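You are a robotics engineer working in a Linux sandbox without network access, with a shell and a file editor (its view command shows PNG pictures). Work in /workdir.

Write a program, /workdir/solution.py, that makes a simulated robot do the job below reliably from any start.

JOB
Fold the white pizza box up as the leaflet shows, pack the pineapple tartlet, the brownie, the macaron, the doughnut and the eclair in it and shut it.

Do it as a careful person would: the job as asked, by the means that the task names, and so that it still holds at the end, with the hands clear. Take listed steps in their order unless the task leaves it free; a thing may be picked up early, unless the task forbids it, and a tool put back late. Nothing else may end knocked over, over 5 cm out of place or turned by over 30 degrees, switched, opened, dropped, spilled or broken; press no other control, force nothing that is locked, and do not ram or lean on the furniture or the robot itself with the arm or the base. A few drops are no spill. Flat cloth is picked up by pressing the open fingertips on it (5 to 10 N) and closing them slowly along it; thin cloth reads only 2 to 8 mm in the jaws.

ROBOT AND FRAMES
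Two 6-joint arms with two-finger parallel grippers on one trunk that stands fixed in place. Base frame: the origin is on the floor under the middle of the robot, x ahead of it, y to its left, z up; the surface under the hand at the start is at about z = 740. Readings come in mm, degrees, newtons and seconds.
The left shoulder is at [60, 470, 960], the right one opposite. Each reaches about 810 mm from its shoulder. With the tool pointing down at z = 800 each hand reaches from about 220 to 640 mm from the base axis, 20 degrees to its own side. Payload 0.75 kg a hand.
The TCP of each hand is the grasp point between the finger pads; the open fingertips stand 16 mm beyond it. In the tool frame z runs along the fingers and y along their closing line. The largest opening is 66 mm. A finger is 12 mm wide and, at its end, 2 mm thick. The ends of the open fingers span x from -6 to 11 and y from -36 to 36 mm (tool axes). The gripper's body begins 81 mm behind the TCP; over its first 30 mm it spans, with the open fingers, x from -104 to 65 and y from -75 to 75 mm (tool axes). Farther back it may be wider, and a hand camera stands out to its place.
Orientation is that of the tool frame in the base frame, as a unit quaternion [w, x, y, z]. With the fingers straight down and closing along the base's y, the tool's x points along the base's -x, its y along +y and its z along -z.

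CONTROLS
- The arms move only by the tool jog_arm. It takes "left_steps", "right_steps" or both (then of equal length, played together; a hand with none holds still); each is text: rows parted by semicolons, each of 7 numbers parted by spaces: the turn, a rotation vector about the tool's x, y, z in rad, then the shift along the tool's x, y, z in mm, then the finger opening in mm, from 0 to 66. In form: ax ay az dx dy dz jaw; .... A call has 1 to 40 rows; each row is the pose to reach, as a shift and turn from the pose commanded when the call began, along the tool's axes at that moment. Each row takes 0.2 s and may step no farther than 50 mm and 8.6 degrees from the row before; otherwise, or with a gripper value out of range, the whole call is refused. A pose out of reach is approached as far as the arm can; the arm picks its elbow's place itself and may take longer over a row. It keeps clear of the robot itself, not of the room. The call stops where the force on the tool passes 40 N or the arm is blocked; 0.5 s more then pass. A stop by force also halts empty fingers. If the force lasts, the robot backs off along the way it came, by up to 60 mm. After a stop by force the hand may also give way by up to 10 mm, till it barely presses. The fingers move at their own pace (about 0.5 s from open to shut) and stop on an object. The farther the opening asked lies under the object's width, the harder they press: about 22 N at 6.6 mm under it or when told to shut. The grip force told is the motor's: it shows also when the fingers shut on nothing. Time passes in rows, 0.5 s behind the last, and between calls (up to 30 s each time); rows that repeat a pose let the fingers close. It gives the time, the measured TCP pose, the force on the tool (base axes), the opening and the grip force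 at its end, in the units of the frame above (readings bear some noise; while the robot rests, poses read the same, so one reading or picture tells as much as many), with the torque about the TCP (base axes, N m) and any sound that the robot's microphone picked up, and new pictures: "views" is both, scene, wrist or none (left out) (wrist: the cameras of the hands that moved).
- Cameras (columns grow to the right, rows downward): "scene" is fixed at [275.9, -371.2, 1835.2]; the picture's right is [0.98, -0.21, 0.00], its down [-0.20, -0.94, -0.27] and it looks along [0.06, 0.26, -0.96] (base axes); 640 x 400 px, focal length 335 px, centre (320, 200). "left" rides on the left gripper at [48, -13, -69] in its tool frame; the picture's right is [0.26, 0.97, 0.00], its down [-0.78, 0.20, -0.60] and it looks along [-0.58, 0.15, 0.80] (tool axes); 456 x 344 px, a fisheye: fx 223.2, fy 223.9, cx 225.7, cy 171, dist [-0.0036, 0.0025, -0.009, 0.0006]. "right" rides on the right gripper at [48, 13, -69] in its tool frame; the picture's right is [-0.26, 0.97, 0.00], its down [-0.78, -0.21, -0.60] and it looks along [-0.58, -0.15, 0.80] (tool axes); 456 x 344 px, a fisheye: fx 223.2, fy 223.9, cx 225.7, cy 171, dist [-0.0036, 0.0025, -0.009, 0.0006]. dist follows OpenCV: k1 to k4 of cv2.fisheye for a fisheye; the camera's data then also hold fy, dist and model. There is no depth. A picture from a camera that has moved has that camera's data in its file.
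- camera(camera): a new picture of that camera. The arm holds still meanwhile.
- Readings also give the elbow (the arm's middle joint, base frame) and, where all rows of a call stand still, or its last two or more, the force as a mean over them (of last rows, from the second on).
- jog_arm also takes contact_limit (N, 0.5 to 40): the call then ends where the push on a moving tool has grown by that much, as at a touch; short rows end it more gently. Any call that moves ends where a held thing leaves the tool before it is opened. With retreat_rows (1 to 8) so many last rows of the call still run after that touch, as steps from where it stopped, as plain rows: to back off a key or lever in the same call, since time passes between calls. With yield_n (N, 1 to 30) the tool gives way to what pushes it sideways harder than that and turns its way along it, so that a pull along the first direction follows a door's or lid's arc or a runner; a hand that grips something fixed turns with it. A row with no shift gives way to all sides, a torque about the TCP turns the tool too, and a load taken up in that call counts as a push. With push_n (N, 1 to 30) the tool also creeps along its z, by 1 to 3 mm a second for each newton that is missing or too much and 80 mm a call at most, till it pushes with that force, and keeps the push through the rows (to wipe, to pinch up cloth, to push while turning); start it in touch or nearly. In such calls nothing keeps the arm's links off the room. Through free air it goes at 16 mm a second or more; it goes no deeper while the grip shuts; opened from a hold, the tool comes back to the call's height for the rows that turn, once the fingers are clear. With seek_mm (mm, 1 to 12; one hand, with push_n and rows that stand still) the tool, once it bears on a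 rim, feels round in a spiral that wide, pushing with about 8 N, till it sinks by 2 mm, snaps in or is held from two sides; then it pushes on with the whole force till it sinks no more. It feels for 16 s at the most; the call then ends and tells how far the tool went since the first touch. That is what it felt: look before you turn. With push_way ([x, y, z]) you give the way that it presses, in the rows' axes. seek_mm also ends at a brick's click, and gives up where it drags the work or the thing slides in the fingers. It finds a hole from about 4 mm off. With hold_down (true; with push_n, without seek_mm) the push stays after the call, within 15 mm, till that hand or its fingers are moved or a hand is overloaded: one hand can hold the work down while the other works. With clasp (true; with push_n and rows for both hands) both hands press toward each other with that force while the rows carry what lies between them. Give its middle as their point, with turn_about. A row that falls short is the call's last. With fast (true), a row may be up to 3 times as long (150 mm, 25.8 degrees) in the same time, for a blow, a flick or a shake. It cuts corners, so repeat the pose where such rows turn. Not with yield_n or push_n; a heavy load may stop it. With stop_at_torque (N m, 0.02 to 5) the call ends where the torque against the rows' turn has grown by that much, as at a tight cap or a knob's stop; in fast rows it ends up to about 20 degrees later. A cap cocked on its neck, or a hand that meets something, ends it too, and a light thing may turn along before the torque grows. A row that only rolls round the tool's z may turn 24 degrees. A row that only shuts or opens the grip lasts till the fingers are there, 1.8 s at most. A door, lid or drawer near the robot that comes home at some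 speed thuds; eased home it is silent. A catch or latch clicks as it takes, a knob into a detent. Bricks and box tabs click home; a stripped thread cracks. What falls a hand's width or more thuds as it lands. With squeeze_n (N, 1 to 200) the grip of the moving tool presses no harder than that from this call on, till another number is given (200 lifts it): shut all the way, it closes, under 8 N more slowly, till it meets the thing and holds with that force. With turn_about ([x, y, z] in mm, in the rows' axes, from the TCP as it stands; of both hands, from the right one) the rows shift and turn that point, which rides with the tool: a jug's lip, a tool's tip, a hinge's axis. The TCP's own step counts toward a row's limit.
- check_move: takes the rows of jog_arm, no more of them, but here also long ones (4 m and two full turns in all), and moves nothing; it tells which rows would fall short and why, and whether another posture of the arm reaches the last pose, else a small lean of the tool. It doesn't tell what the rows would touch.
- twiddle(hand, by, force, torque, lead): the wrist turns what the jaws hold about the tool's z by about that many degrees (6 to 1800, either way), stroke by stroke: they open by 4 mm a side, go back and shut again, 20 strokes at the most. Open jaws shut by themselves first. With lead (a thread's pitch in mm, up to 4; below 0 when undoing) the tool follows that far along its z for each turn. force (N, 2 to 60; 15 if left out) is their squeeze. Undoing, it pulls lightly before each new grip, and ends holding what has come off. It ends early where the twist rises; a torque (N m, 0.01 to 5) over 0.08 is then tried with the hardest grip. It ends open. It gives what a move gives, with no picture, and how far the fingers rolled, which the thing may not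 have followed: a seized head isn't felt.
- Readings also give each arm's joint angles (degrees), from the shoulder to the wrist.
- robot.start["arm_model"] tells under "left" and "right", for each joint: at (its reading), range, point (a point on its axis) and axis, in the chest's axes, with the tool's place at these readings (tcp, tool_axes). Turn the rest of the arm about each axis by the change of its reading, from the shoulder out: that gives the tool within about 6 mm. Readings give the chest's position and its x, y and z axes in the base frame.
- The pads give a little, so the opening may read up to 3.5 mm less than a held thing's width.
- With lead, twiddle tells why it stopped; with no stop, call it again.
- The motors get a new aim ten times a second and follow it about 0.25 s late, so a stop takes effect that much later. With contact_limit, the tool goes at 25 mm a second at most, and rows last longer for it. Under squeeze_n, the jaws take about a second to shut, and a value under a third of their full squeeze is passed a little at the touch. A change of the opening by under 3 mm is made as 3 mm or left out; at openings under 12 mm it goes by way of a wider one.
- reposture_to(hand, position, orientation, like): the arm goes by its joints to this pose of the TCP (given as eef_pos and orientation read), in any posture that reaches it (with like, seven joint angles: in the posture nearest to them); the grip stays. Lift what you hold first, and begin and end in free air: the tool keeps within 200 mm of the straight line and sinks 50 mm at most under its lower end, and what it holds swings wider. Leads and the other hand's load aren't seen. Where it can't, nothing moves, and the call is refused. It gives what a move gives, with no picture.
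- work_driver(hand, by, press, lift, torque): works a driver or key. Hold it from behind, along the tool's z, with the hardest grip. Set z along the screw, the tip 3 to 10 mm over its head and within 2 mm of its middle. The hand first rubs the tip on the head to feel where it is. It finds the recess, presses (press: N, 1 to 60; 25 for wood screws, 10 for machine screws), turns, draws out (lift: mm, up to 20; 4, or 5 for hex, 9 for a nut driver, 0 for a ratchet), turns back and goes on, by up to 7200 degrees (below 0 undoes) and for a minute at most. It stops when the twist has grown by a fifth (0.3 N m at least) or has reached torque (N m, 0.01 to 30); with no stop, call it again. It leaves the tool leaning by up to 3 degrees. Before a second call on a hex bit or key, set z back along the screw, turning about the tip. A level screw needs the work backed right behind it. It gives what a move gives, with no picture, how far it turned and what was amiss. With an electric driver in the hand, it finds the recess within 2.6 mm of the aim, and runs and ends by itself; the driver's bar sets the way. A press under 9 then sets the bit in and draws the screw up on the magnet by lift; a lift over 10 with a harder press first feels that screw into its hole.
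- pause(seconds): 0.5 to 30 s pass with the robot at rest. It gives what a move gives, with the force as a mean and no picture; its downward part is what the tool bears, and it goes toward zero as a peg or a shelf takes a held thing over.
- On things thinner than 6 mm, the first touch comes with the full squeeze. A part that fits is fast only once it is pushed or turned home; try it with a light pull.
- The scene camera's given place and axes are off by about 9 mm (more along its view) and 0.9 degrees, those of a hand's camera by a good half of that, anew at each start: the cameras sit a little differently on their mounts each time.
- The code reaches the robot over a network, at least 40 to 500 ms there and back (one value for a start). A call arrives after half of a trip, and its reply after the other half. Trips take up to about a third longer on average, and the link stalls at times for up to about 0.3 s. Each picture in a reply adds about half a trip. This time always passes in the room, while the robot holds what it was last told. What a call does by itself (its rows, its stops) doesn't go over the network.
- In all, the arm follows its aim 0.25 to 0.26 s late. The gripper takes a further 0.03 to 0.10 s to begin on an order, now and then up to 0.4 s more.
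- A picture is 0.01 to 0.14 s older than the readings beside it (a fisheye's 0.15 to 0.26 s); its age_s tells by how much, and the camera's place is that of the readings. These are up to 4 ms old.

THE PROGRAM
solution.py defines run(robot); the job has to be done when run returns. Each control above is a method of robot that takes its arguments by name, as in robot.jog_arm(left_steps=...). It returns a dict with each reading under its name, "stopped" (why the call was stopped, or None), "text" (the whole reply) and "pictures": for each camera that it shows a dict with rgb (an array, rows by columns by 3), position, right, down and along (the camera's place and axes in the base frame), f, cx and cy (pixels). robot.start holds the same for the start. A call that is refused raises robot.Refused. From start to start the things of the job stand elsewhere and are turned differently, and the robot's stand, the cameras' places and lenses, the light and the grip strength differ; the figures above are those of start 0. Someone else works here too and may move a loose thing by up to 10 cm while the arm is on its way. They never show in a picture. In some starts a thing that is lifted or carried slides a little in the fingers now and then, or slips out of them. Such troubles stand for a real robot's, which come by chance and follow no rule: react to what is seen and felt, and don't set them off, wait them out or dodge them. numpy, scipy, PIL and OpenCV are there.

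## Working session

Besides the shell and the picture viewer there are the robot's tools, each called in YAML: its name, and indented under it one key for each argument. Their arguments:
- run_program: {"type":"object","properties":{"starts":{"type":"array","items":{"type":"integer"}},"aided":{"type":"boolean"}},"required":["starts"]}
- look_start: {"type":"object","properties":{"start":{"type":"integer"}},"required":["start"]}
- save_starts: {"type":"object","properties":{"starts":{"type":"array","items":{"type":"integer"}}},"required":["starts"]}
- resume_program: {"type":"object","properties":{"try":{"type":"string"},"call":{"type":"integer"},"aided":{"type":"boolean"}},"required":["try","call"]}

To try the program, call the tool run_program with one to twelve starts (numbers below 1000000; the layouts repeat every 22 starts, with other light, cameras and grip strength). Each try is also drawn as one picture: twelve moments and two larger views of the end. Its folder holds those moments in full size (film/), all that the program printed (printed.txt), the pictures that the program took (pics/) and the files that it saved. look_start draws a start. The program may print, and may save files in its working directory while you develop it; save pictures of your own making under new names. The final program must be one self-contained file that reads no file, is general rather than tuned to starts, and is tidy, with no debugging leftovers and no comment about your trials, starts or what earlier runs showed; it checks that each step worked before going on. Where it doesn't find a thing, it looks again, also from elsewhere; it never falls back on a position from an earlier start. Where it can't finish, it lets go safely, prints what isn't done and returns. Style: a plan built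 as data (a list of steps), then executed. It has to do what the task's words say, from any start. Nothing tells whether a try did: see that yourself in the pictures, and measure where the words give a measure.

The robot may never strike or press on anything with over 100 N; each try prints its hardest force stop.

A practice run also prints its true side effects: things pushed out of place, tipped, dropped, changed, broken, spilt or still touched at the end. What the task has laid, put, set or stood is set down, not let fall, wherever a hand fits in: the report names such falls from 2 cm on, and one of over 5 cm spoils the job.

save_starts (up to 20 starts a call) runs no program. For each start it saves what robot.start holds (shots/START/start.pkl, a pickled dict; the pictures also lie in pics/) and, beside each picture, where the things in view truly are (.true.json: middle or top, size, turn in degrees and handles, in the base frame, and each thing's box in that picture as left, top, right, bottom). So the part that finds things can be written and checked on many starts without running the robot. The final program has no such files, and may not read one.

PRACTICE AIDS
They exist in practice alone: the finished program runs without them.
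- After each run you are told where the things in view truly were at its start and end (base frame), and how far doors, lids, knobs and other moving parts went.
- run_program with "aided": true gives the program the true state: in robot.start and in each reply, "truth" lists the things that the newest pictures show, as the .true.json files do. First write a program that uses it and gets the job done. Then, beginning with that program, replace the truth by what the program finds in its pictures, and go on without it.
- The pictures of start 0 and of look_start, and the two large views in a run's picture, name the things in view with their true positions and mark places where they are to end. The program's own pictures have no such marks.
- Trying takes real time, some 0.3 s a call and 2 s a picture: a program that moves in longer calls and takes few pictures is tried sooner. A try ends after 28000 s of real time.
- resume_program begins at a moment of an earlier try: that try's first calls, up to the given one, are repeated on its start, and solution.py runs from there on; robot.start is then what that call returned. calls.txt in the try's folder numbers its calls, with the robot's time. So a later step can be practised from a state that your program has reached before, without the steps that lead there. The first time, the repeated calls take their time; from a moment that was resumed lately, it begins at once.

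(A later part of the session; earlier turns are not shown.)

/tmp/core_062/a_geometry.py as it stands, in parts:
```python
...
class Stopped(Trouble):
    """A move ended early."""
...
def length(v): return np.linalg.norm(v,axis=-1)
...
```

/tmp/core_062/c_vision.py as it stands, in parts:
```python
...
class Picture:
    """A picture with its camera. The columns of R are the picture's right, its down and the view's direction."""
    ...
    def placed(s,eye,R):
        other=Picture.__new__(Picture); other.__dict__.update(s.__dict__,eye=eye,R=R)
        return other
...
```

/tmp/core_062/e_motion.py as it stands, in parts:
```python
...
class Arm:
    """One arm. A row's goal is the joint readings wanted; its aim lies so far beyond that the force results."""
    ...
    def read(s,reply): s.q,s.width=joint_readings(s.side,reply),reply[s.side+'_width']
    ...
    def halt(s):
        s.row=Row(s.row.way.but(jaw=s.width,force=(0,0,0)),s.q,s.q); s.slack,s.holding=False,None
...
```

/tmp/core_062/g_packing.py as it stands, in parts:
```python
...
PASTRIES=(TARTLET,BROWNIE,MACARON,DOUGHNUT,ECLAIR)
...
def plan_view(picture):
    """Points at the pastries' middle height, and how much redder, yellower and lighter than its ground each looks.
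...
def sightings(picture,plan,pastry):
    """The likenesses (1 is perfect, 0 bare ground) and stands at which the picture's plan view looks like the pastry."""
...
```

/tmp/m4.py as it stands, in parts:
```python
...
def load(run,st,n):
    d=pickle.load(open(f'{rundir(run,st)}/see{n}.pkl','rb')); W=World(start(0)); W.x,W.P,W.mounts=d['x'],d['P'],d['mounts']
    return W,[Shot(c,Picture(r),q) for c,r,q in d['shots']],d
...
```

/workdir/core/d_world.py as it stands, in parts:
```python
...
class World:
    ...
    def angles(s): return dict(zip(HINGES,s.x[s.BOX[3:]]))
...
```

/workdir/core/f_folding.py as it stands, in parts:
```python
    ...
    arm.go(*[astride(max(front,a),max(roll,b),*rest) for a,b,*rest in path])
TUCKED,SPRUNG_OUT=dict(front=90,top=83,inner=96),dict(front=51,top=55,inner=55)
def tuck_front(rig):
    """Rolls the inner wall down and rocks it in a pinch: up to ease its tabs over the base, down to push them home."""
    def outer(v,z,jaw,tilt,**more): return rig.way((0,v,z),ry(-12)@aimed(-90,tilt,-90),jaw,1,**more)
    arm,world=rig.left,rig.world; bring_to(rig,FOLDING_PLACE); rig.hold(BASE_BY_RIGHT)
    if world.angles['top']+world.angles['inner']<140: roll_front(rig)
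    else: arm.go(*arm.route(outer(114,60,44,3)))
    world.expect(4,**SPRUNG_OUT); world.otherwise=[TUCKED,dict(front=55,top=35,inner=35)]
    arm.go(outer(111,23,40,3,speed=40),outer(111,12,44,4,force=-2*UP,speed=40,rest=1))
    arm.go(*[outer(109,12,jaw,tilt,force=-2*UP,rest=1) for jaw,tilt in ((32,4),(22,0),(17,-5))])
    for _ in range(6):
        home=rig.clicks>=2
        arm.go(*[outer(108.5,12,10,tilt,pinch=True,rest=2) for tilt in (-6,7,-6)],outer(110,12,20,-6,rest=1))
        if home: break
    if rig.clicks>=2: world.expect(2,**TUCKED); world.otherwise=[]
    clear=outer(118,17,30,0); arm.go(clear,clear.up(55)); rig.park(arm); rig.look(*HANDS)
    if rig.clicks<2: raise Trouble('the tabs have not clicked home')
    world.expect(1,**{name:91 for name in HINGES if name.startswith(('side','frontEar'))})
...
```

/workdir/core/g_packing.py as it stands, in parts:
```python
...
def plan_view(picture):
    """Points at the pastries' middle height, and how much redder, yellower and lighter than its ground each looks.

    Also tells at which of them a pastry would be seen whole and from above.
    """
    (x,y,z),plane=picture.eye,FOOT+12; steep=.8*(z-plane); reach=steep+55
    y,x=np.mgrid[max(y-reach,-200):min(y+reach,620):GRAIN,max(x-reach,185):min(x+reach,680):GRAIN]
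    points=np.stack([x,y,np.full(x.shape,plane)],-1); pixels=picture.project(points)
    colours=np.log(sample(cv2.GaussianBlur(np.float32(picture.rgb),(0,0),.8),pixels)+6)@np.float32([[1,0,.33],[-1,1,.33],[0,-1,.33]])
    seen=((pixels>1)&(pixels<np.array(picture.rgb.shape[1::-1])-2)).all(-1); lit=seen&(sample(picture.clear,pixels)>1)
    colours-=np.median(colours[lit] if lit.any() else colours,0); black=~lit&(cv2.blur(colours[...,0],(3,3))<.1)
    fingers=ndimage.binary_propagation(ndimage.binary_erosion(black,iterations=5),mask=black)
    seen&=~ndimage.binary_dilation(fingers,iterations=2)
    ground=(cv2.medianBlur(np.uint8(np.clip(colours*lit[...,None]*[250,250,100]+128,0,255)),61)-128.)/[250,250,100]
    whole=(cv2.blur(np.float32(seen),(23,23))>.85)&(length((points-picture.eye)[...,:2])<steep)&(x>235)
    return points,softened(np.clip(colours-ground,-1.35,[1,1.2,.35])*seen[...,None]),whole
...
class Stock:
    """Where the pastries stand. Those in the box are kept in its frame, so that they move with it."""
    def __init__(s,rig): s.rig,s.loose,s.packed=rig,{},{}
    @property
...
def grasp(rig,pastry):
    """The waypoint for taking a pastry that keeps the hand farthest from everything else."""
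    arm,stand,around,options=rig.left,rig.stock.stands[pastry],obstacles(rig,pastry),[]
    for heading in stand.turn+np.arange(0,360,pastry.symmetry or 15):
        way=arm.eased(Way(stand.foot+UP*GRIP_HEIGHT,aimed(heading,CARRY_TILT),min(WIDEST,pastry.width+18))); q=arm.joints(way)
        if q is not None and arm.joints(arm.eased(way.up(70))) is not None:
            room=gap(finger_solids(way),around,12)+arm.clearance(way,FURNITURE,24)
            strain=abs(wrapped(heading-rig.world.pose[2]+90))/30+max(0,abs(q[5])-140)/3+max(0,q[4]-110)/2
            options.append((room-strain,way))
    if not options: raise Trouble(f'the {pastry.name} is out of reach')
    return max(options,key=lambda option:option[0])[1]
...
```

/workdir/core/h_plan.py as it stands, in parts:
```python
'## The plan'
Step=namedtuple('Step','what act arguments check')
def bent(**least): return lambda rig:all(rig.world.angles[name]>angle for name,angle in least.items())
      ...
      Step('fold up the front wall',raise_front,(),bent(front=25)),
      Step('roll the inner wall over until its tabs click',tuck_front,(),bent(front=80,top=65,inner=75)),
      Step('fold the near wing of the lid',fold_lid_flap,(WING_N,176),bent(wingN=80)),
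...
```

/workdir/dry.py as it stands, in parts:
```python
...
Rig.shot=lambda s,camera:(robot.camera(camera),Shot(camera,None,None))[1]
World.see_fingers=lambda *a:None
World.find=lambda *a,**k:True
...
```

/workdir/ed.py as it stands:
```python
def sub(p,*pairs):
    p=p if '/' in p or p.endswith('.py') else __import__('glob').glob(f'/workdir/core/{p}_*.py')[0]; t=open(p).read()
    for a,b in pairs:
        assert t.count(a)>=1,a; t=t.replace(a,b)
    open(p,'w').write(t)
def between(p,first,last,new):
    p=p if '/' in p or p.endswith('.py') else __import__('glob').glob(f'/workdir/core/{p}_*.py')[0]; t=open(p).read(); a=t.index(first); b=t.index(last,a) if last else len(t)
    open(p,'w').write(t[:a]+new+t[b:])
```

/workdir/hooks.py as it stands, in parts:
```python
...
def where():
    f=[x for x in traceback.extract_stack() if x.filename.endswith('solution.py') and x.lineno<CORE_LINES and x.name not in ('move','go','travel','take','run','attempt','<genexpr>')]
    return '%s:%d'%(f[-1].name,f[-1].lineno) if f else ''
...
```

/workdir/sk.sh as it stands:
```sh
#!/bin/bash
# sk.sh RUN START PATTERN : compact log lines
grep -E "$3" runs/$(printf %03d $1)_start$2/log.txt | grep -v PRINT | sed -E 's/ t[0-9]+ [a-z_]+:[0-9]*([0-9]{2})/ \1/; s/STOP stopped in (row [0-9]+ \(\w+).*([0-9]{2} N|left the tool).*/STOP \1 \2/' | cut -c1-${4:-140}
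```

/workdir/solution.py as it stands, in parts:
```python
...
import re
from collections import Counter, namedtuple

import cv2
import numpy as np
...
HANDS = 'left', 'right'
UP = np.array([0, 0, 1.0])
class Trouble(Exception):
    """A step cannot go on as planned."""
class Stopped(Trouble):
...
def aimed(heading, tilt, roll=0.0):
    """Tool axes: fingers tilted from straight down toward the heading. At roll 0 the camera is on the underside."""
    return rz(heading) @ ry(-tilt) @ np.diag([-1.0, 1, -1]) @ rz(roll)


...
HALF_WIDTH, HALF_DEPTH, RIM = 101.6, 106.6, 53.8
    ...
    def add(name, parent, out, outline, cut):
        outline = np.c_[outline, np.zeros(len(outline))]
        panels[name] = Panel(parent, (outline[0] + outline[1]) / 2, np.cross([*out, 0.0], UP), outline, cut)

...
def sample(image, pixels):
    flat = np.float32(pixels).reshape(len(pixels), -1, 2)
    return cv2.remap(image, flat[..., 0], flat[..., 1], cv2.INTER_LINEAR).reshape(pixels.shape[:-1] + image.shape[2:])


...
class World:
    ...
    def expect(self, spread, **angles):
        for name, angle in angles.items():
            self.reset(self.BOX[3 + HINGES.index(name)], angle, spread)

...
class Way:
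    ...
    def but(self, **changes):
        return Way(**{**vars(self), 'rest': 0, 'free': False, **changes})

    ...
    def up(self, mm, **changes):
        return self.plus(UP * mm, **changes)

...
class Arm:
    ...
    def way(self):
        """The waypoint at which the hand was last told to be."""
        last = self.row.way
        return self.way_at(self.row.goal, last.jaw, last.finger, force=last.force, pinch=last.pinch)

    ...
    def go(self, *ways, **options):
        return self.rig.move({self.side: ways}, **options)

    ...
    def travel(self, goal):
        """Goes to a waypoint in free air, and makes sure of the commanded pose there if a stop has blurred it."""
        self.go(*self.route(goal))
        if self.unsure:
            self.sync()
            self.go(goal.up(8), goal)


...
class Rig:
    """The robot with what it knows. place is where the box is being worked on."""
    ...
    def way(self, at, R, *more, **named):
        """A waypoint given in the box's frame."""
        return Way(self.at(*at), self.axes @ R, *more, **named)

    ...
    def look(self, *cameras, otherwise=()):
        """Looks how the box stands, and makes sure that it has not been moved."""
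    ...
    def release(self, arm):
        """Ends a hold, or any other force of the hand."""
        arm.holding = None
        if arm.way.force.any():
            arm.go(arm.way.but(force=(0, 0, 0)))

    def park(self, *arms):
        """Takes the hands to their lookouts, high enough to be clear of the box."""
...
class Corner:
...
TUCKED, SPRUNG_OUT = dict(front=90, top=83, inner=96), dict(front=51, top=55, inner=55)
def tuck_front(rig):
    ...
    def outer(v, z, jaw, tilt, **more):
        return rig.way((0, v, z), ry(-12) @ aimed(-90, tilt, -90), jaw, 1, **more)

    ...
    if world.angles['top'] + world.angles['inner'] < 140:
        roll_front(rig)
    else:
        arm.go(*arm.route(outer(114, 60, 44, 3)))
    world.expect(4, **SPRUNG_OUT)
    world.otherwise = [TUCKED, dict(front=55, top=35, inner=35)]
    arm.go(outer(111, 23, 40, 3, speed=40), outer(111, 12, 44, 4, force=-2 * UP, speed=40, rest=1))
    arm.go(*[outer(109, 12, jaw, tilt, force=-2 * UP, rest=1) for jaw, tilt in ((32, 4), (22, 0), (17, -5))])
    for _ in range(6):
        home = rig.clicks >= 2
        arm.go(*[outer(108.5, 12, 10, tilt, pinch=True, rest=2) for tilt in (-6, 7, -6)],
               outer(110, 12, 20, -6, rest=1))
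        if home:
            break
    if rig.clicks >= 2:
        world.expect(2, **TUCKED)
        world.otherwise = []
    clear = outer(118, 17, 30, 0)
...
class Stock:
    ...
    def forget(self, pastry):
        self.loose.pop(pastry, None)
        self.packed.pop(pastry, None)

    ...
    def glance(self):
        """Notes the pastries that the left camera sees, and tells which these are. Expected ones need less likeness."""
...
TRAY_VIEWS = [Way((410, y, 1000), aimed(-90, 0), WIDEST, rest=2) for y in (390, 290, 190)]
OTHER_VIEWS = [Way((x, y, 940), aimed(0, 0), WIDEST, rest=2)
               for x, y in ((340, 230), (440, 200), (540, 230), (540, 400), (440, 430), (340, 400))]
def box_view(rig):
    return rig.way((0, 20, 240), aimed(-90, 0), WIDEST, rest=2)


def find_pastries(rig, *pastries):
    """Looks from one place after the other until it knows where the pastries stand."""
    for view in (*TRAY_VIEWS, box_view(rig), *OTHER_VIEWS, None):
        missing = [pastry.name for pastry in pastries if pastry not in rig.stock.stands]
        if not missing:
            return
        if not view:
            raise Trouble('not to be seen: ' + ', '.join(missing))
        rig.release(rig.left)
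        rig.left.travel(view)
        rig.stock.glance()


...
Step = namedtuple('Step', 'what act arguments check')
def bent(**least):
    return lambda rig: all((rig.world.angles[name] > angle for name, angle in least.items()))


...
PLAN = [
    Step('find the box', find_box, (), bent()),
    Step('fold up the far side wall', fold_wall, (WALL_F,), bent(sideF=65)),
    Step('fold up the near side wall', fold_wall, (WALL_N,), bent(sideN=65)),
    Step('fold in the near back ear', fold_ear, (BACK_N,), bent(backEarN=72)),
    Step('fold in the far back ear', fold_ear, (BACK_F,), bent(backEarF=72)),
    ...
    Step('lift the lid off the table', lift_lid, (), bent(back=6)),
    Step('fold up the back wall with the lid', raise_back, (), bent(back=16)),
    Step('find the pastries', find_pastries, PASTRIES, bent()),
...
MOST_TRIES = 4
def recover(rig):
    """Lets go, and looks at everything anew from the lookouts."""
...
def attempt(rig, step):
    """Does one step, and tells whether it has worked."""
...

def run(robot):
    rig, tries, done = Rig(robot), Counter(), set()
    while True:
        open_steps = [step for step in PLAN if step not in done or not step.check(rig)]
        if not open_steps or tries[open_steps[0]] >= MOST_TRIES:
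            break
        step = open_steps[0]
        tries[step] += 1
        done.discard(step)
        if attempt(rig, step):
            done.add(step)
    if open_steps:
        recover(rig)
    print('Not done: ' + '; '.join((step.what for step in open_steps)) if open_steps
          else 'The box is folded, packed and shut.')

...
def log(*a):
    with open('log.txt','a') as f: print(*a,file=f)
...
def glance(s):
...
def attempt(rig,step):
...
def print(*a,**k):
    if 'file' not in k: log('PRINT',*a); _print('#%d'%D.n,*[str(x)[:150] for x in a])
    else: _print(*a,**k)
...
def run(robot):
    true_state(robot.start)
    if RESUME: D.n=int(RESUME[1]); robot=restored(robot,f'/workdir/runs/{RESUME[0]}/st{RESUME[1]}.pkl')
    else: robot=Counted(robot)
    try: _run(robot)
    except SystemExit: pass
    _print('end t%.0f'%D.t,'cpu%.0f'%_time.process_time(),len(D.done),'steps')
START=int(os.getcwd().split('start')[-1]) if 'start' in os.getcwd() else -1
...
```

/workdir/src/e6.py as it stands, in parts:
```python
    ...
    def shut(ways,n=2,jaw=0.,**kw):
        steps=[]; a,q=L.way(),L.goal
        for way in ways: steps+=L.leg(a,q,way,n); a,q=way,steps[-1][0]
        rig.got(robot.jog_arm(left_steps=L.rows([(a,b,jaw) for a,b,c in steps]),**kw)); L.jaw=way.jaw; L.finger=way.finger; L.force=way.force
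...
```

View /workdir/v/a.png

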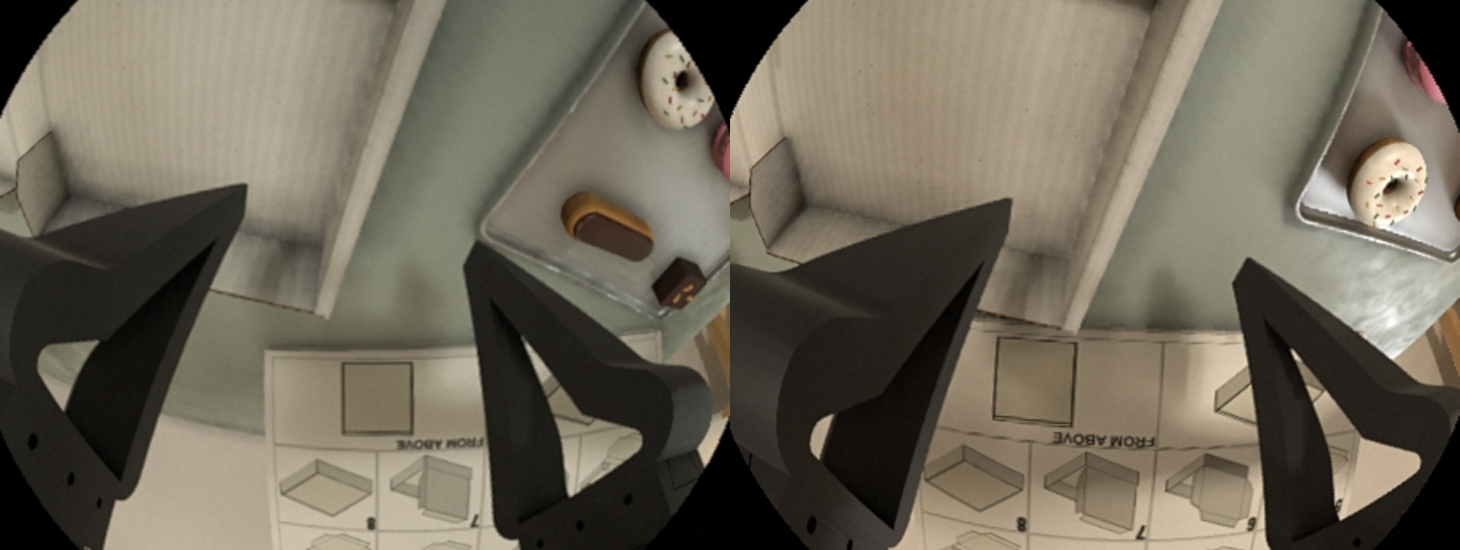

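```bash
cd /workdir
python - <<'E'
from ed import *
between('f',"    for _ in range(6):\n        home","    if rig.clicks<2: raise",'''    for _ in range(8):
        if rig.clicks<2: arm.go(*[outer(108.5,12,10,tilt,pinch=True,rest=2) for tilt in (-6,7,-6)],outer(110,12,20,-6,rest=1))
    clear=outer(118,17,30,0); arm.go(clear,clear.up(55))
    if rig.clicks>=2:
        world.expect(2,**TUCKED); world.otherwise=[]; seat=rig.way((0,101.5,RIM),aimed(-90,10,-90))
        arm.go(seat.up(15),seat.but(speed=40),seat.but(force=-14*UP,rest=1),seat,seat.up(20))
    rig.park(arm); rig.look(*HANDS)
''')
sub('f',("dict(front=90,top=83,inner=96)","dict(front=90,top=87,inner=92)"))
sub('h',("Step=namedtuple('Step','what act arguments check')",'''class Step(NamedTuple):
    """act(rig, *arguments) does the step and check(rig) tells if it holds. Up to a final step, none is done again."""
    what:str
    act:Callable
    arguments:tuple
    check:Callable
    final:bool=False'''),
 ("bent(front=80,top=65,inner=75))","bent(front=80,top=65,inner=75),final=True)"),("bent(back=16))","bent(back=16),final=True)"))
between('h',"def run(robot)",None,'''def run(robot):
    rig,steps,tries,done=Rig(robot),PLAN,Counter(),set()
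    while True:
        open_steps=[step for step in steps if step not in done or not step.check(rig)]
        if not open_steps or tries[open_steps[0]]>=MOST_TRIES: break
        step=open_steps[0]; tries[step]+=1; done.discard(step)
        if attempt(rig,step):
            done.add(step)
            if step.final: steps=steps[steps.index(step)+1:]
    if open_steps:
        recover(rig); print('Not done: '+'; '.join(step.what for step in open_steps))
    else: print('The box is folded, packed and shut.')
''')
sub('a',("from collections import Counter, namedtuple\n","from collections import Counter, namedtuple\nfrom typing import Callable, NamedTuple\n"))
sub('g',("all(-1); lit=seen&(sample(picture.clear,pixels)>1)","all(-1); lit=seen&(sample(picture.clear,pixels)>1)\n    inland=ndimage.binary_erosion(seen,iterations=18,border_value=1)"),
 ("    whole=(cv2.blur(np.float32(seen),(23,23))>.85)&(length","    whole=inland&(cv2.blur(np.float32(seen),(23,23))>.85)&(length"),
 ("s.rig,s.loose,s.packed=rig,{},{}","s.rig,s.loose,s.packed,s.searches=rig,{},{},0"),
 ('''    """Looks from one place after the other until it knows where the pastries stand."""
    for view in (*TRAY_VIEWS,box_view(rig),*OTHER_VIEWS,None):
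        missing=[pastry.name for pastry in pastries if pastry not in rig.stock.stands]
        if not missing: return
        if not view: raise Trouble('not to be seen: '+', '.join(missing))
        rig.release(rig.left); rig.left.travel(view); rig.stock.glance()
''','''    """Looks from one place after the other until it knows where the pastries stand. Each search begins elsewhere."""
    def missing(): return [pastry.name for pastry in pastries if pastry not in rig.stock.stands]
    first=rig.stock.searches%len(TRAY_VIEWS); rig.stock.searches+=bool(missing())
    for view in (*TRAY_VIEWS[first:],*TRAY_VIEWS[:first],box_view(rig),*OTHER_VIEWS):
        if missing(): rig.release(rig.left); rig.left.travel(view); rig.stock.glance()
    if missing(): raise Trouble('not to be seen: '+', '.join(missing()))
'''),
 ("    if not options: raise Trouble(f'the {pastry.name} is out of reach')","    if not options: rig.stock.forget(pastry); raise Trouble(f'the {pastry.name} is out of reach')"))
E
cat /tmp/t4.py | head -50; python build.py; awk 'length>120{print FILENAME":"FNR": "$0}' solution.py
```

```text
exec(open('/workdir/plab.py').read())
import multiprocessing as mp
cv2.setNumThreads(1)
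D=dataset()
for i in range(22):
    T=truth(i); D.append((f's{i}',Picture(start(i)['pictures']['left']),{p:(np.array(T[p.name]['centre'][:2]),T[p.name]['yaw']+90) for p in PASTRIES},None))
def one(k):
    name,pic,T,W=D[k]; t=time.time(); plan=plan_view(pic); out=[]
    for p in PASTRIES:
        S=list(sightings(pic,plan,p)); good=[(l,s) for l,s in S if length(s.foot[:2]-T[p][0])<(14 if W else 48)]; bad=[l for l,s in S if length(s.foot[:2]-T[p][0])>=(14 if W else 48)]
        o=''
        if good: l,s=max(good,key=lambda x:x[0]); e=s.foot[:2]-T[p][0]; o=f'{l:.2f}'+(f' {e[0]:.0f},{e[1]:.0f}' if W else '')
        if bad and max(bad)>p.least-.1: o+=f' X{max(bad):.2f}'
        out.append(o.ljust(16))
    return f'{name:7s} '+'|'.join(out)
with mp.Pool(2) as P: print('\n'.join(P.map(one,range(len(D)))))
1983 lines; long: [1573, 1682, 1810]
solution.py:1573:     """The right hand brings the lid over the box. One that is bent already is pushed near its hinge, to spare its wings."""
solution.py:1682:     """The likenesses (1 is perfect, 0 bare ground) and stands at which the picture's plan view looks like the pastry."""
solution.py:1810:     """Makes sure of the pastry's place from above and from close by, and grips it gently. Tells if it is in the hand."""
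```

```bash
cd /workdir; python - <<'E'
from ed import *
sub('f',("The right hand brings the lid over the box. One that is bent already is pushed near its hinge, to spare its wings.","The right hand brings the lid over the box. A lid that is bent already is pushed near its hinge at first."))
sub('g',("The likenesses (1 is perfect, 0 bare ground) and stands at which the picture's plan view looks like the pastry.","The likenesses (1 is perfect, 0 bare ground) and stands at which the plan view looks like the pastry."),
("Makes sure of the pastry's place from above and from close by, and grips it gently. Tells if it is in the hand.","Makes sure of the pastry's place from above and from close by, and grips it gently. Tells if it holds it."))
E
cat > /tmp/m7.py <<'E'
exec(open('/workdir/lab.py').read())
import multiprocessing as mp
cv2.setNumThreads(1)
def one(f):
    d=pickle.load(open(f,'rb')); p=Picture(d['raw']).placed(d['eye'],d['R']); plan=plan_view(p); out=[]
    for P in PASTRIES:
        t=d['things'].get(P.name); T=None if t is None else np.array(t['centre'][:2])+d['gauge'][:2]; S=list(sightings(p,plan,P))
        others=[np.array(t['centre'][:2])+d['gauge'][:2] for k,t in d['things'].items() if any(k==q.name for q in PASTRIES)]
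        good=max([l for l,s in S if T is not None and length(s.foot[:2]-T)<15],default=0); bad=max([l for l,s in S if all(length(s.foot[:2]-o)>30 for o in others)],default=0)
        out.append((good,bad))
    return f,d['where'].split(':')[0],out
fs=sorted(glob.glob(f'/workdir/runs/{sys.argv[1]}_start*/gl*.pkl'))
with mp.Pool(2) as P: R=P.map(one,fs)
for f,w,o in R:
    if w=='find_pastries' or any(b>p.least-.08 for (g,b),p in zip(o,PASTRIES)) or max(g for g,b in o)<.5: print(f[14:],w,' '.join(f'{g:.2f}/{b:.2f}' for g,b in o))
E
python /tmp/m7.py 062
```

```text
062_start10/gl242.pkl find_pastries 0.86/0.00 0.90/0.32 0.95/0.00 0.75/0.23 0.95/0.27
062_start11/gl241.pkl find_pastries 0.85/0.00 0.94/0.41 0.93/0.00 0.75/0.00 0.73/0.33
062_start12/gl273.pkl find_pastries 0.83/0.00 0.93/0.39 0.94/0.00 0.72/0.00 0.91/0.29
062_start13/gl301.pkl find_pastries 0.85/0.00 0.91/0.38 0.96/0.00 0.65/0.00 0.77/0.23
062_start3/gl247.pkl find_pastries 0.78/0.00 0.88/0.37 0.96/0.00 0.64/0.00 0.95/0.29
062_start4/gl256.pkl find_pastries 0.75/0.00 0.89/0.38 0.95/0.00 0.66/0.00 0.93/0.28
062_start5/gl312.pkl find_pastries 0.70/0.00 0.79/0.40 0.00/0.22 0.62/0.00 0.95/0.21
062_start5/gl314.pkl find_pastries 0.78/0.00 0.00/0.33 0.96/0.00 0.67/0.00 0.00/0.29
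062_start7/gl252.pkl find_pastries 0.86/0.00 0.94/0.33 0.94/0.00 0.71/0.00 0.60/0.30
```

```bash
cd /workdir; cat > inject.py <<'E'
def first(words): return not any('FAILED '+words in l for l in open('log.txt'))
if START==8:
    _astride=astride_lip
    def astride_lip(rig,lid,lip,*a,**k): return _astride(rig,*((82,122) if first('shut') and lid>82 else (lid,lip)),*a,**k)
if START==9:
    _go=Arm.go
    def go(s,*ways,**k):
        if 'tuck_front' in where() and first('roll'): ways=[w.but(pinch=False,jaw=20) if w.pinch else w for w in ways]
        return _go(s,*ways,**k)
    Arm.go=go
if START==0:
    _go=Arm.go
    def go(s,*ways,**k):
        if 'put_in' in where() and first('pack the br') and len(s.rig.stock.packed)==1 and len(ways)==2:
            _go(s,*ways,**k); _go(s,s.way.up(-22),slips=0); _go(s,s.way.but(jaw=66,pinch=False,rest=2)); s.halt(); raise Stopped('injected slip')
        return _go(s,*ways,**k)
    Arm.go=go
if START==19:
    _go=Arm.go
    def go(s,*ways,**k):
        for f,w in (('fold_ear','fold in the near back'),('push_lid','fold up the back'),('push_over','fold the far wing')):
            if f in where() and first(w) and len(ways)>5 and (f!='push_over' or s.world.angles['wingN']>80):
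                _go(s,*ways[:len(ways)*2//3],**k); s.halt(); raise Stopped('injected')
        return _go(s,*ways,**k)
    Arm.go=go
E
python build.py dev fails=7; python dry.py 15 2>&1 | tail -5 | cut -c1-200
```

```text
1983 lines; long: []
Trouble with "find the box": the fingers are not to be seen
find the box 73
Trouble with "find the box": the fingers are not to be seen
Not done: find the box; fold up the far side wall; fold up the near side wall; fold in the near back ear; fold in the far back ear; fold in the near front ear; straighten the near side wall; fold in t
15 time 104 calls 32 pics 51 cpu 2
```

```bash
cd /workdir; grep -n "see_fingers" dry.py; sed -i 's/see_fingers=lambda \*a:None/see_fingers=lambda *a:True/; s/see_fingers=lambda s,\*a:None/see_fingers=lambda s,*a:True/' dry.py; grep -n "see_fingers" dry.py; python dry.py 15 2>&1 | tail -12 | cut -c1-200
```

```text
52:World.see_fingers=lambda *a:None
52:World.see_fingers=lambda *a:True
pack the brownie 546
pack the macaron 564
pack the doughnut 583
pack the eclair 603
look over the packed box 623
shut the lid 626
   179 push_lid 235 | right body -2 rail/lip 12/20
   182 swing_lid_over 256 | right body 0 forearm/lip 5/6
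   184 shut_lid 265 | right body -32 wrist/lid 6/15
   188 shut_lid 270 | right body -18 mount/lid 0/2
The box is folded, packed and shut.
15 time 678 calls 190 pics 96 cpu 10
```

run_program:
  starts: [0,1,6,8,9,15,16,17,18,19,20,21]
  aided: true

```text
start 0: the program ran to its end; ended at 940 s after 385 calls; force stops 0; side effects: none; picture: runs/066_start0/film.png
truly, at the start (base frame, mm): white pizza box middle [472.0, -190.0, 741.0], turned 179.0 degrees; pineapple tartlet middle [375.0, 373.0, 756.0], turned 167.0 degrees; white pizza box inside top [472.0, -192.0, 743.0], turned 179.0 degrees; brownie middle [474.0, 351.0, 755.0], turned 179.0 degrees; macaron middle [351.0, 295.0, 756.0], turned 167.0 degrees; doughnut middle [342.0, 216.0, 754.0], turned 167.0 degrees; eclair middle [446.0, 231.0, 755.0], turned 175.0 degrees; white pizza box right front ear middle [348.0, -55.0, 741.0], turned to -0.0 degrees (shut 90.0, open 0.0); baking tray middle [406.0, 286.0, 746.0], turned 167.0 degrees; white pizza box right side middle [345.0, -188.0, 741.0], turned to 0.0 degrees (shut 90.0, open 0.0); white pizza box front wall middle [475.0, -58.0, 741.0], turned to -0.0 degrees (shut 90.0, open 0.0); white pizza box wall top middle [476.0, -29.0, 741.0], turned to -0.0 degrees (shut 90.0, open 0.0); white pizza box inner wall middle [476.0, -1.0, 741.0], turned to 0.0 degrees (shut 90.0, open 0.0); white pizza box right back ear middle [343.0, -319.0, 741.0], turned to 0.0 degrees (shut 90.0, open 0.0); white pizza box left front ear middle [602.0, -60.0, 741.0], turned to -0.0 degrees (shut 90.0, open 0.0); white pizza box back wall middle [470.0, -322.0, 741.0], turned to -0.0 degrees (shut 90.0, open 0.0)
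truly, at the end (base frame, mm): white pizza box wall top middle [417.0, 112.0, 793.0], turned to 81.0 degrees (shut 90.0, open 0.0); baking tray middle [406.0, 286.0, 746.0], turned 167.0 degrees; white pizza box front wall middle [417.0, 115.0, 767.0], turned to 89.5 degrees (shut 90.0, open 0.0); white pizza box inner wall middle [417.0, 108.0, 768.0], turned to 98.1 degrees (shut 90.0, open 0.0); white pizza box back wall middle [414.0, -98.0, 767.0], turned to 90.2 degrees (shut 90.0, open 0.0); white pizza box lid middle [415.0, 4.0, 789.0], turned to 91.6 degrees (shut 90.0, open 0.0); white pizza box right side middle [315.0, 10.0, 767.0], turned to 91.2 degrees (shut 90.0, open 0.0); white pizza box left side middle [517.0, 8.0, 767.0], turned to 90.1 degrees (shut 90.0, open 0.0); leaflet middle [774.0, 164.0, 873.0], turned -79.0 degrees
truly, parts that move: white pizza box right front ear turns from 90 (shut) to 0 (open) degrees: -0 at the start, -74.5 to 172 on the way, 89.6 at the end; white pizza box right side turns from 90 (shut) to 0 (open) degrees: 0 at the start, 0 to 159.9 on the way, 91.2 at the end; white pizza box front wall turns from 90 (shut) to 0 (open) degrees: -0 at the start, -0.1 to 90.5 on the way, 89.5 at the end; white pizza box wall top turns from 90 (shut) to 0 (open) degrees: -0 at the start, -0 to 97.2 on the way, 81 at the end; white pizza box inner wall turns from 90 (shut) to 0 (open) degrees: 0 at the start, 0 to 99.9 on the way, 98.1 at the end; white pizza box right back ear turns from 90 (shut) to 0 (open) degrees: 0 at the start, -74.5 to 171.9 on the way, 90 at the end; white pizza box left front ear turns from 90 (shut) to 0 (open) degrees: -0 at the start, -70.3 to 168 on the way, 89.6 at the end; white pizza box back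 wall turns from 90 (shut) to 0 (open) degrees: -0 at the start, -0 to 90.5 on the way, 90.2 at the end
#308 Trouble with "pack the brownie": injected slip
#385 The box is folded, packed and shut.
end t939 cpu29 24 steps

start 1: the program ran to its end; ended at 766 s after 316 calls; force stops 0; side effects: none; picture: runs/066_start1/film.png
truly, at the start (base frame, mm): white pizza box middle [431.0, -83.0, 741.0], turned 163.0 degrees; pineapple tartlet middle [525.0, 353.0, 756.0], turned 58.0 degrees; white pizza box inside top [431.0, -84.0, 743.0], turned 163.0 degrees; brownie middle [471.0, 267.0, 755.0], turned 70.0 degrees; macaron middle [459.0, 401.0, 756.0], turned 58.0 degrees; doughnut middle [388.0, 436.0, 754.0], turned 58.0 degrees; eclair middle [367.0, 333.0, 755.0], turned 66.0 degrees; white pizza box right side middle [310.0, -46.0, 741.0], turned to 0.0 degrees (shut 90.0, open 0.0); white pizza box right front ear middle [348.0, 80.0, 741.0], turned to -0.0 degrees (shut 90.0, open 0.0); baking tray middle [432.0, 352.0, 746.0], turned 58.0 degrees; white pizza box front wall middle [469.0, 44.0, 741.0], turned to -0.0 degrees (shut 90.0, open 0.0); white pizza box right back ear middle [272.0, -173.0, 741.0], turned to 0.0 degrees (shut 90.0, open 0.0); white pizza box wall top middle [477.0, 72.0, 741.0], turned to -0.0 degrees (shut 90.0, open 0.0); white pizza box inner wall middle [486.0, 99.0, 741.0], turned to 0.0 degrees (shut 90.0, open 0.0); white pizza box back wall middle [394.0, -210.0, 741.0], turned to -0.0 degrees (shut 90.0, open 0.0); white pizza box left side middle [553.0, -119.0, 741.0], turned to 0.0 degrees (shut 90.0, open 0.0)
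truly, at the end (base frame, mm): white pizza box wall top middle [429.0, 110.0, 793.0], turned to 81.3 degrees (shut 90.0, open 0.0); white pizza box front wall middle [429.0, 113.0, 767.0], turned to 89.5 degrees (shut 90.0, open 0.0); white pizza box inner wall middle [429.0, 106.0, 768.0], turned to 97.8 degrees (shut 90.0, open 0.0); baking tray middle [432.0, 352.0, 746.0], turned 58.0 degrees; white pizza box back wall middle [414.0, -100.0, 767.0], turned to 90.3 degrees (shut 90.0, open 0.0); white pizza box lid middle [421.0, 2.0, 789.0], turned to 91.6 degrees (shut 90.0, open 0.0); white pizza box right side middle [321.0, 14.0, 767.0], turned to 91.2 degrees (shut 90.0, open 0.0); white pizza box left side middle [522.0, 0.0, 767.0], turned to 91.1 degrees (shut 90.0, open 0.0); leaflet middle [741.0, 180.0, 873.0], turned -84.0 degrees
truly, parts that move: white pizza box right side turns from 90 (shut) to 0 (open) degrees: 0 at the start, 0 to 158.7 on the way, 91.2 at the end; white pizza box right front ear turns from 90 (shut) to 0 (open) degrees: -0 at the start, -70.6 to 172 on the way, 89.6 at the end; white pizza box front wall turns from 90 (shut) to 0 (open) degrees: -0 at the start, -0.1 to 90.5 on the way, 89.5 at the end; white pizza box right back ear turns from 90 (shut) to 0 (open) degrees: 0 at the start, -70.6 to 168.7 on the way, 89.8 at the end; white pizza box wall top turns from 90 (shut) to 0 (open) degrees: -0 at the start, -0 to 98.3 on the way, 81.3 at the end; white pizza box inner wall turns from 90 (shut) to 0 (open) degrees: 0 at the start, -1.5 to 99.4 on the way, 97.8 at the end; white pizza box back wall turns from 90 (shut) to 0 (open) degrees: -0 at the start, -0 to 90.5 on the way, 90.3 at the end; white pizza box left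 side turns from 90 (shut) to 0 (open) degrees: 0 at the start, 0 to 159.5 on the way, 91.1 at the end
#316 The box is folded, packed and shut.
end t765 cpu31 24 steps

start 6: the program ran to its end; ended at 793 s after 327 calls; force stops 0; side effects: none; picture: runs/066_start6/film.png
truly, at the start (base frame, mm): white pizza box middle [371.0, -109.0, 741.0], turned -177.0 degrees; pineapple tartlet middle [319.0, 292.0, 756.0], turned -105.0 degrees; white pizza box inside top [371.0, -110.0, 743.0], turned -177.0 degrees; brownie middle [346.0, 390.0, 755.0], turned -93.0 degrees; macaron middle [395.0, 264.0, 756.0], turned -105.0 degrees; doughnut middle [473.0, 251.0, 754.0], turned -105.0 degrees; eclair middle [464.0, 355.0, 755.0], turned -97.0 degrees; white pizza box right front ear middle [237.0, 17.0, 741.0], turned to -0.0 degrees (shut 90.0, open 0.0); white pizza box front wall middle [364.0, 24.0, 741.0], turned to -0.0 degrees (shut 90.0, open 0.0); white pizza box wall top middle [362.0, 52.0, 741.0], turned to -0.0 degrees (shut 90.0, open 0.0); white pizza box inner wall middle [361.0, 81.0, 741.0], turned to 0.0 degrees (shut 90.0, open 0.0); white pizza box right side middle [244.0, -115.0, 741.0], turned to 0.0 degrees (shut 90.0, open 0.0); white pizza box left front ear middle [491.0, 31.0, 741.0], turned to -0.0 degrees (shut 90.0, open 0.0); baking tray middle [407.0, 319.0, 746.0], turned -105.0 degrees; white pizza box left side middle [498.0, -102.0, 741.0], turned to 0.0 degrees (shut 90.0, open 0.0); white pizza box right back ear middle [251.0, -247.0, 741.0], turned to 0.0 degrees (shut 90.0, open 0.0)
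truly, at the end (base frame, mm): white pizza box inside top [421.0, 11.0, 743.0], turned 177.0 degrees; white pizza box wall top middle [426.0, 116.0, 793.0], turned to 80.8 degrees (shut 90.0, open 0.0); white pizza box front wall middle [426.0, 119.0, 767.0], turned to 89.5 degrees (shut 90.0, open 0.0); white pizza box inner wall middle [426.0, 112.0, 769.0], turned to 98.3 degrees (shut 90.0, open 0.0); baking tray middle [407.0, 319.0, 746.0], turned -105.0 degrees; white pizza box back wall middle [416.0, -94.0, 767.0], turned to 90.5 degrees (shut 90.0, open 0.0); white pizza box lid middle [421.0, 8.0, 789.0], turned to 91.4 degrees (shut 90.0, open 0.0); white pizza box right side middle [320.0, 17.0, 767.0], turned to 91.2 degrees (shut 90.0, open 0.0); white pizza box left side middle [522.0, 8.0, 767.0], turned to 91.1 degrees (shut 90.0, open 0.0); leaflet middle [733.0, 136.0, 873.0], turned -95.0 degrees
truly, parts that move: white pizza box right front ear turns from 90 (shut) to 0 (open) degrees: -0 at the start, -70.5 to 172 on the way, 89.6 at the end; white pizza box front wall turns from 90 (shut) to 0 (open) degrees: -0 at the start, -0.1 to 90.6 on the way, 89.5 at the end; white pizza box wall top turns from 90 (shut) to 0 (open) degrees: -0 at the start, -0 to 97.3 on the way, 80.8 at the end; white pizza box inner wall turns from 90 (shut) to 0 (open) degrees: 0 at the start, 0 to 99.9 on the way, 98.3 at the end; white pizza box right side turns from 90 (shut) to 0 (open) degrees: 0 at the start, 0 to 158.6 on the way, 91.2 at the end; white pizza box left front ear turns from 90 (shut) to 0 (open) degrees: -0 at the start, -70.9 to 172 on the way, 89.6 at the end; white pizza box left side turns from 90 (shut) to 0 (open) degrees: 0 at the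 start, 0 to 158.8 on the way, 91.1 at the end; white pizza box right back ear turns from 90 (shut) to 0 (open) degrees: 0 at the start, -70.5 to 166.4 on the way, 90 at the end
#327 The box is folded, packed and shut.
end t792 cpu25 24 steps

start 8: the program ran to its end; ended at 1077 s after 439 calls; force stops 0; side effects: none; picture: runs/066_start8/film.png
truly, at the start (base frame, mm): white pizza box middle [409.0, -105.0, 741.0], turned 142.0 degrees; pineapple tartlet middle [312.0, 332.0, 756.0], turned -138.0 degrees; white pizza box inside top [408.0, -106.0, 743.0], turned 142.0 degrees; brownie middle [387.0, 401.0, 755.0], turned -126.0 degrees; macaron middle [362.0, 268.0, 756.0], turned -138.0 degrees; doughnut middle [421.0, 215.0, 754.0], turned -138.0 degrees; eclair middle [469.0, 309.0, 755.0], turned -130.0 degrees; baking tray middle [401.0, 308.0, 746.0], turned -138.0 degrees; white pizza box right side middle [309.0, -26.0, 741.0], turned to 0.0 degrees (shut 90.0, open 0.0); white pizza box right back ear middle [228.0, -129.0, 741.0], turned to 0.0 degrees (shut 90.0, open 0.0); white pizza box right front ear middle [392.0, 78.0, 741.0], turned to 0.0 degrees (shut 90.0, open 0.0); white pizza box back wall middle [327.0, -208.0, 741.0], turned to -0.0 degrees (shut 90.0, open 0.0); white pizza box front wall middle [491.0, -1.0, 741.0], turned to -0.0 degrees (shut 90.0, open 0.0); white pizza box wall top middle [509.0, 22.0, 741.0], turned to -0.0 degrees (shut 90.0, open 0.0); white pizza box right lid wing middle [154.0, -238.0, 741.0], turned to 0.0 degrees (shut 90.0, open 0.0); white pizza box inner wall middle [527.0, 44.0, 741.0], turned to 0.0 degrees (shut 90.0, open 0.0)
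truly, at the end (base frame, mm): white pizza box middle [420.0, 27.0, 741.0], turned -179.0 degrees; pineapple tartlet middle [382.0, -33.0, 755.0], turned -136.0 degrees; white pizza box inside top [420.0, 25.0, 743.0], turned -179.0 degrees; brownie middle [377.0, 27.0, 754.0], turned -89.0 degrees; macaron middle [379.0, 90.0, 755.0], turned -140.0 degrees; doughnut middle [458.0, -25.0, 753.0], turned -136.0 degrees; eclair middle [464.0, 70.0, 754.0], turned 180.0 degrees; white pizza box lid flap middle [422.0, -203.0, 967.0], turned to 73.3 degrees (shut 90.0, open 0.0); white pizza box lid middle [422.0, -168.0, 864.0], turned to 19.4 degrees (shut 90.0, open 0.0); white pizza box wall top middle [419.0, 131.0, 793.0], turned to 87.6 degrees (shut 90.0, open 0.0); white pizza box right lid wing middle [326.0, -153.0, 877.0], turned to 93.9 degrees (shut 90.0, open 0.0); white pizza box front wall middle [419.0, 134.0, 767.0], turned to 89.4 degrees (shut 90.0, open 0.0); white pizza box inner wall middle [419.0, 127.0, 768.0], turned to 91.6 degrees (shut 90.0, open 0.0); baking tray middle [401.0, 308.0, 746.0], turned -138.0 degrees; white pizza box left lid wing middle [524.0, -152.0, 876.0], turned to 76.4 degrees (shut 90.0, open 0.0); white pizza box back wall middle [421.0, -99.0, 758.0], turned to 41.1 degrees (shut 90.0, open 0.0)
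truly, parts that move: white pizza box right side turns from 90 (shut) to 0 (open) degrees: 0 at the start, 0 to 158.4 on the way, 91.2 at the end; white pizza box right back ear turns from 90 (shut) to 0 (open) degrees: 0 at the start, -69.8 to 168.4 on the way, 90.1 at the end; white pizza box right front ear turns from 90 (shut) to 0 (open) degrees: 0 at the start, -69.8 to 169.8 on the way, 89.6 at the end; white pizza box back wall turns from 90 (shut) to 0 (open) degrees: -0 at the start, -0 to 90.6 on the way, 41.1 at the end; white pizza box front wall turns from 90 (shut) to 0 (open) degrees: -0 at the start, -0.1 to 90.5 on the way, 89.4 at the end; white pizza box wall top turns from 90 (shut) to 0 (open) degrees: -0 at the start, -0 to 97.7 on the way, 87.6 at the end; white pizza box right lid wing turns from 90 (shut) to 0 (open) degrees: 0 at the start, 0 to 172 on the way, 93.9 at the end; white pizza box inner wall turns from 90 (shut) to 0 (open) degrees: 0 at the start, 0 to 99.5 on the way, 91.6 at the end
#439 Not done: shut the lid
end t1076 cpu34 23 steps

start 9: the program ran to its end; ended at 853 s after 361 calls; force stops 0; side effects: none; picture: runs/066_start9/film.png
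truly, at the start (base frame, mm): white pizza box middle [496.0, -24.0, 741.0], turned -173.0 degrees; pineapple tartlet middle [490.0, 360.0, 756.0], turned 89.0 degrees; white pizza box inside top [496.0, -26.0, 743.0], turned -173.0 degrees; brownie middle [489.0, 258.0, 755.0], turned 101.0 degrees; macaron middle [409.0, 367.0, 756.0], turned 89.0 degrees; doughnut middle [330.0, 359.0, 754.0], turned 89.0 degrees; eclair middle [366.0, 261.0, 755.0], turned 97.0 degrees; white pizza box right side middle [370.0, -41.0, 741.0], turned to 0.0 degrees (shut 90.0, open 0.0); baking tray middle [411.0, 311.0, 746.0], turned 89.0 degrees; white pizza box right front ear middle [353.0, 91.0, 741.0], turned to -0.0 degrees (shut 90.0, open 0.0); white pizza box right back ear middle [387.0, -171.0, 741.0], turned to 0.0 degrees (shut 90.0, open 0.0); white pizza box front wall middle [479.0, 107.0, 741.0], turned to -0.0 degrees (shut 90.0, open 0.0); white pizza box inner wall middle [472.0, 164.0, 741.0], turned to 0.0 degrees (shut 90.0, open 0.0); white pizza box wall top middle [475.0, 135.0, 741.0], turned to -0.0 degrees (shut 90.0, open 0.0); white pizza box back wall middle [513.0, -156.0, 741.0], turned to -0.0 degrees (shut 90.0, open 0.0); white pizza box right lid wing middle [414.0, -300.0, 741.0], turned to 0.0 degrees (shut 90.0, open 0.0)
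truly, at the end (base frame, mm): white pizza box inside top [419.0, 3.0, 743.0], turned 179.0 degrees; white pizza box wall top middle [421.0, 108.0, 793.0], turned to 88.6 degrees (shut 90.0, open 0.0); white pizza box front wall middle [421.0, 111.0, 767.0], turned to 89.5 degrees (shut 90.0, open 0.0); baking tray middle [411.0, 311.0, 746.0], turned 89.0 degrees; white pizza box inner wall middle [421.0, 104.0, 768.0], turned to 90.6 degrees (shut 90.0, open 0.0); white pizza box back wall middle [418.0, -102.0, 767.0], turned to 89.8 degrees (shut 90.0, open 0.0); white pizza box lid middle [419.0, -1.0, 789.0], turned to 92.1 degrees (shut 90.0, open 0.0); white pizza box right lid wing middle [323.0, 3.0, 769.0], turned to 93.1 degrees (shut 90.0, open 0.0); white pizza box right side middle [318.0, 6.0, 767.0], turned to 91.1 degrees (shut 90.0, open 0.0); white pizza box left side middle [521.0, 3.0, 767.0], turned to 90.5 degrees (shut 90.0, open 0.0); leaflet middle [782.0, 196.0, 873.0], turned -77.0 degrees
truly, parts that move: white pizza box right side turns from 90 (shut) to 0 (open) degrees: 0 at the start, 0 to 160 on the way, 91.1 at the end; white pizza box right front ear turns from 90 (shut) to 0 (open) degrees: -0 at the start, -74.8 to 168 on the way, 89.6 at the end; white pizza box right back ear turns from 90 (shut) to 0 (open) degrees: 0 at the start, -74.8 to 170.6 on the way, 89.7 at the end; white pizza box front wall turns from 90 (shut) to 0 (open) degrees: -0 at the start, -0.1 to 90.4 on the way, 89.5 at the end; white pizza box inner wall turns from 90 (shut) to 0 (open) degrees: 0 at the start, 0 to 100.3 on the way, 90.6 at the end; white pizza box wall top turns from 90 (shut) to 0 (open) degrees: -0 at the start, -0 to 98.3 on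 the way, 88.6 at the end; white pizza box back wall turns from 90 (shut) to 0 (open) degrees: -0 at the start, -0 to 90.5 on the way, 89.8 at the end; white pizza box right lid wing turns from 90 (shut) to 0 (open) degrees: 0 at the start, 0 to 172 on the way, 93.1 at the end
#139 Trouble with "roll the inner wall over until its tabs click": the tabs have not clicked home
#361 The box is folded, packed and shut.
end t852 cpu27 24 steps

start 15: the program ran to its end; ended at 805 s after 343 calls; force stops 0; side effects: none; picture: runs/066_start15/film.png
truly, at the start (base frame, mm): white pizza box middle [451.0, -61.0, 741.0], turned 169.0 degrees; pineapple tartlet middle [485.0, 241.0, 756.0], turned 14.0 degrees; white pizza box inside top [451.0, -62.0, 743.0], turned 169.0 degrees; brownie middle [386.0, 216.0, 755.0], turned 26.0 degrees; macaron middle [471.0, 321.0, 756.0], turned 14.0 degrees; doughnut middle [443.0, 395.0, 754.0], turned 14.0 degrees; eclair middle [357.0, 335.0, 755.0], turned 22.0 degrees; white pizza box right side middle [326.0, -36.0, 741.0], turned to 0.0 degrees (shut 90.0, open 0.0); white pizza box right front ear middle [352.0, 94.0, 741.0], turned to -0.0 degrees (shut 90.0, open 0.0); white pizza box right back ear middle [301.0, -165.0, 741.0], turned to 0.0 degrees (shut 90.0, open 0.0); white pizza box front wall middle [477.0, 69.0, 741.0], turned to -0.0 degrees (shut 90.0, open 0.0); white pizza box wall top middle [482.0, 97.0, 741.0], turned to -0.0 degrees (shut 90.0, open 0.0); white pizza box inner wall middle [488.0, 125.0, 741.0], turned to 0.0 degrees (shut 90.0, open 0.0); white pizza box back wall middle [425.0, -190.0, 741.0], turned to -0.0 degrees (shut 90.0, open 0.0); baking tray middle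 [417.0, 304.0, 746.0], turned 14.0 degrees; white pizza box left side middle [576.0, -86.0, 741.0], turned to 0.0 degrees (shut 90.0, open 0.0)
truly, at the end (base frame, mm): white pizza box inside top [409.0, 10.0, 743.0], turned -180.0 degrees; white pizza box wall top middle [408.0, 115.0, 793.0], turned to 83.3 degrees (shut 90.0, open 0.0); white pizza box front wall middle [408.0, 119.0, 767.0], turned to 89.5 degrees (shut 90.0, open 0.0); baking tray middle [417.0, 304.0, 746.0], turned 14.0 degrees; white pizza box inner wall middle [408.0, 112.0, 768.0], turned to 95.8 degrees (shut 90.0, open 0.0); white pizza box back wall middle [409.0, -95.0, 767.0], turned to 89.3 degrees (shut 90.0, open 0.0); white pizza box lid middle [409.0, 6.0, 790.0], turned to 92.0 degrees (shut 90.0, open 0.0); white pizza box right lid wing middle [313.0, 9.0, 770.0], turned to 93.4 degrees (shut 90.0, open 0.0); white pizza box right side middle [308.0, 12.0, 767.0], turned to 91.3 degrees (shut 90.0, open 0.0); white pizza box left side middle [511.0, 12.0, 767.0], turned to 89.8 degrees (shut 90.0, open 0.0); leaflet middle [734.0, 143.0, 873.0], turned -90.0 degrees
truly, parts that move: white pizza box right side turns from 90 (shut) to 0 (open) degrees: 0 at the start, 0 to 159.6 on the way, 91.3 at the end; white pizza box right front ear turns from 90 (shut) to 0 (open) degrees: -0 at the start, -73.7 to 168.4 on the way, 89.6 at the end; white pizza box right back ear turns from 90 (shut) to 0 (open) degrees: 0 at the start, -73.7 to 167.2 on the way, 89.6 at the end; white pizza box front wall turns from 90 (shut) to 0 (open) degrees: -0 at the start, -0.1 to 90.3 on the way, 89.5 at the end; white pizza box wall top turns from 90 (shut) to 0 (open) degrees: -0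 at the start, -0 to 97.4 on the way, 83.3 at the end; white pizza box inner wall turns from 90 (shut) to 0 (open) degrees: 0 at the start, 0 to 99.8 on the way, 95.8 at the end; white pizza box back wall turns from 90 (shut) to 0 (open) degrees: -0 at the start, -0 to 90.5 on the way, 89.3 at the end; white pizza box left side turns from 90 (shut) to 0 (open) degrees: 0 at the start, 0 to 158.2 on the way, 89.8 at the end
#278 Trouble with "pack the doughnut": stopped in row 5 (left hand): the held thing left the tool; the commanded pose is now the measured one
#343 The box is folded, packed and shut.
end t805 cpu29 24 steps

start 16: the program ran to its end; ended at 728 s after 305 calls; force stops 0; side effects: none; picture: runs/066_start16/film.png
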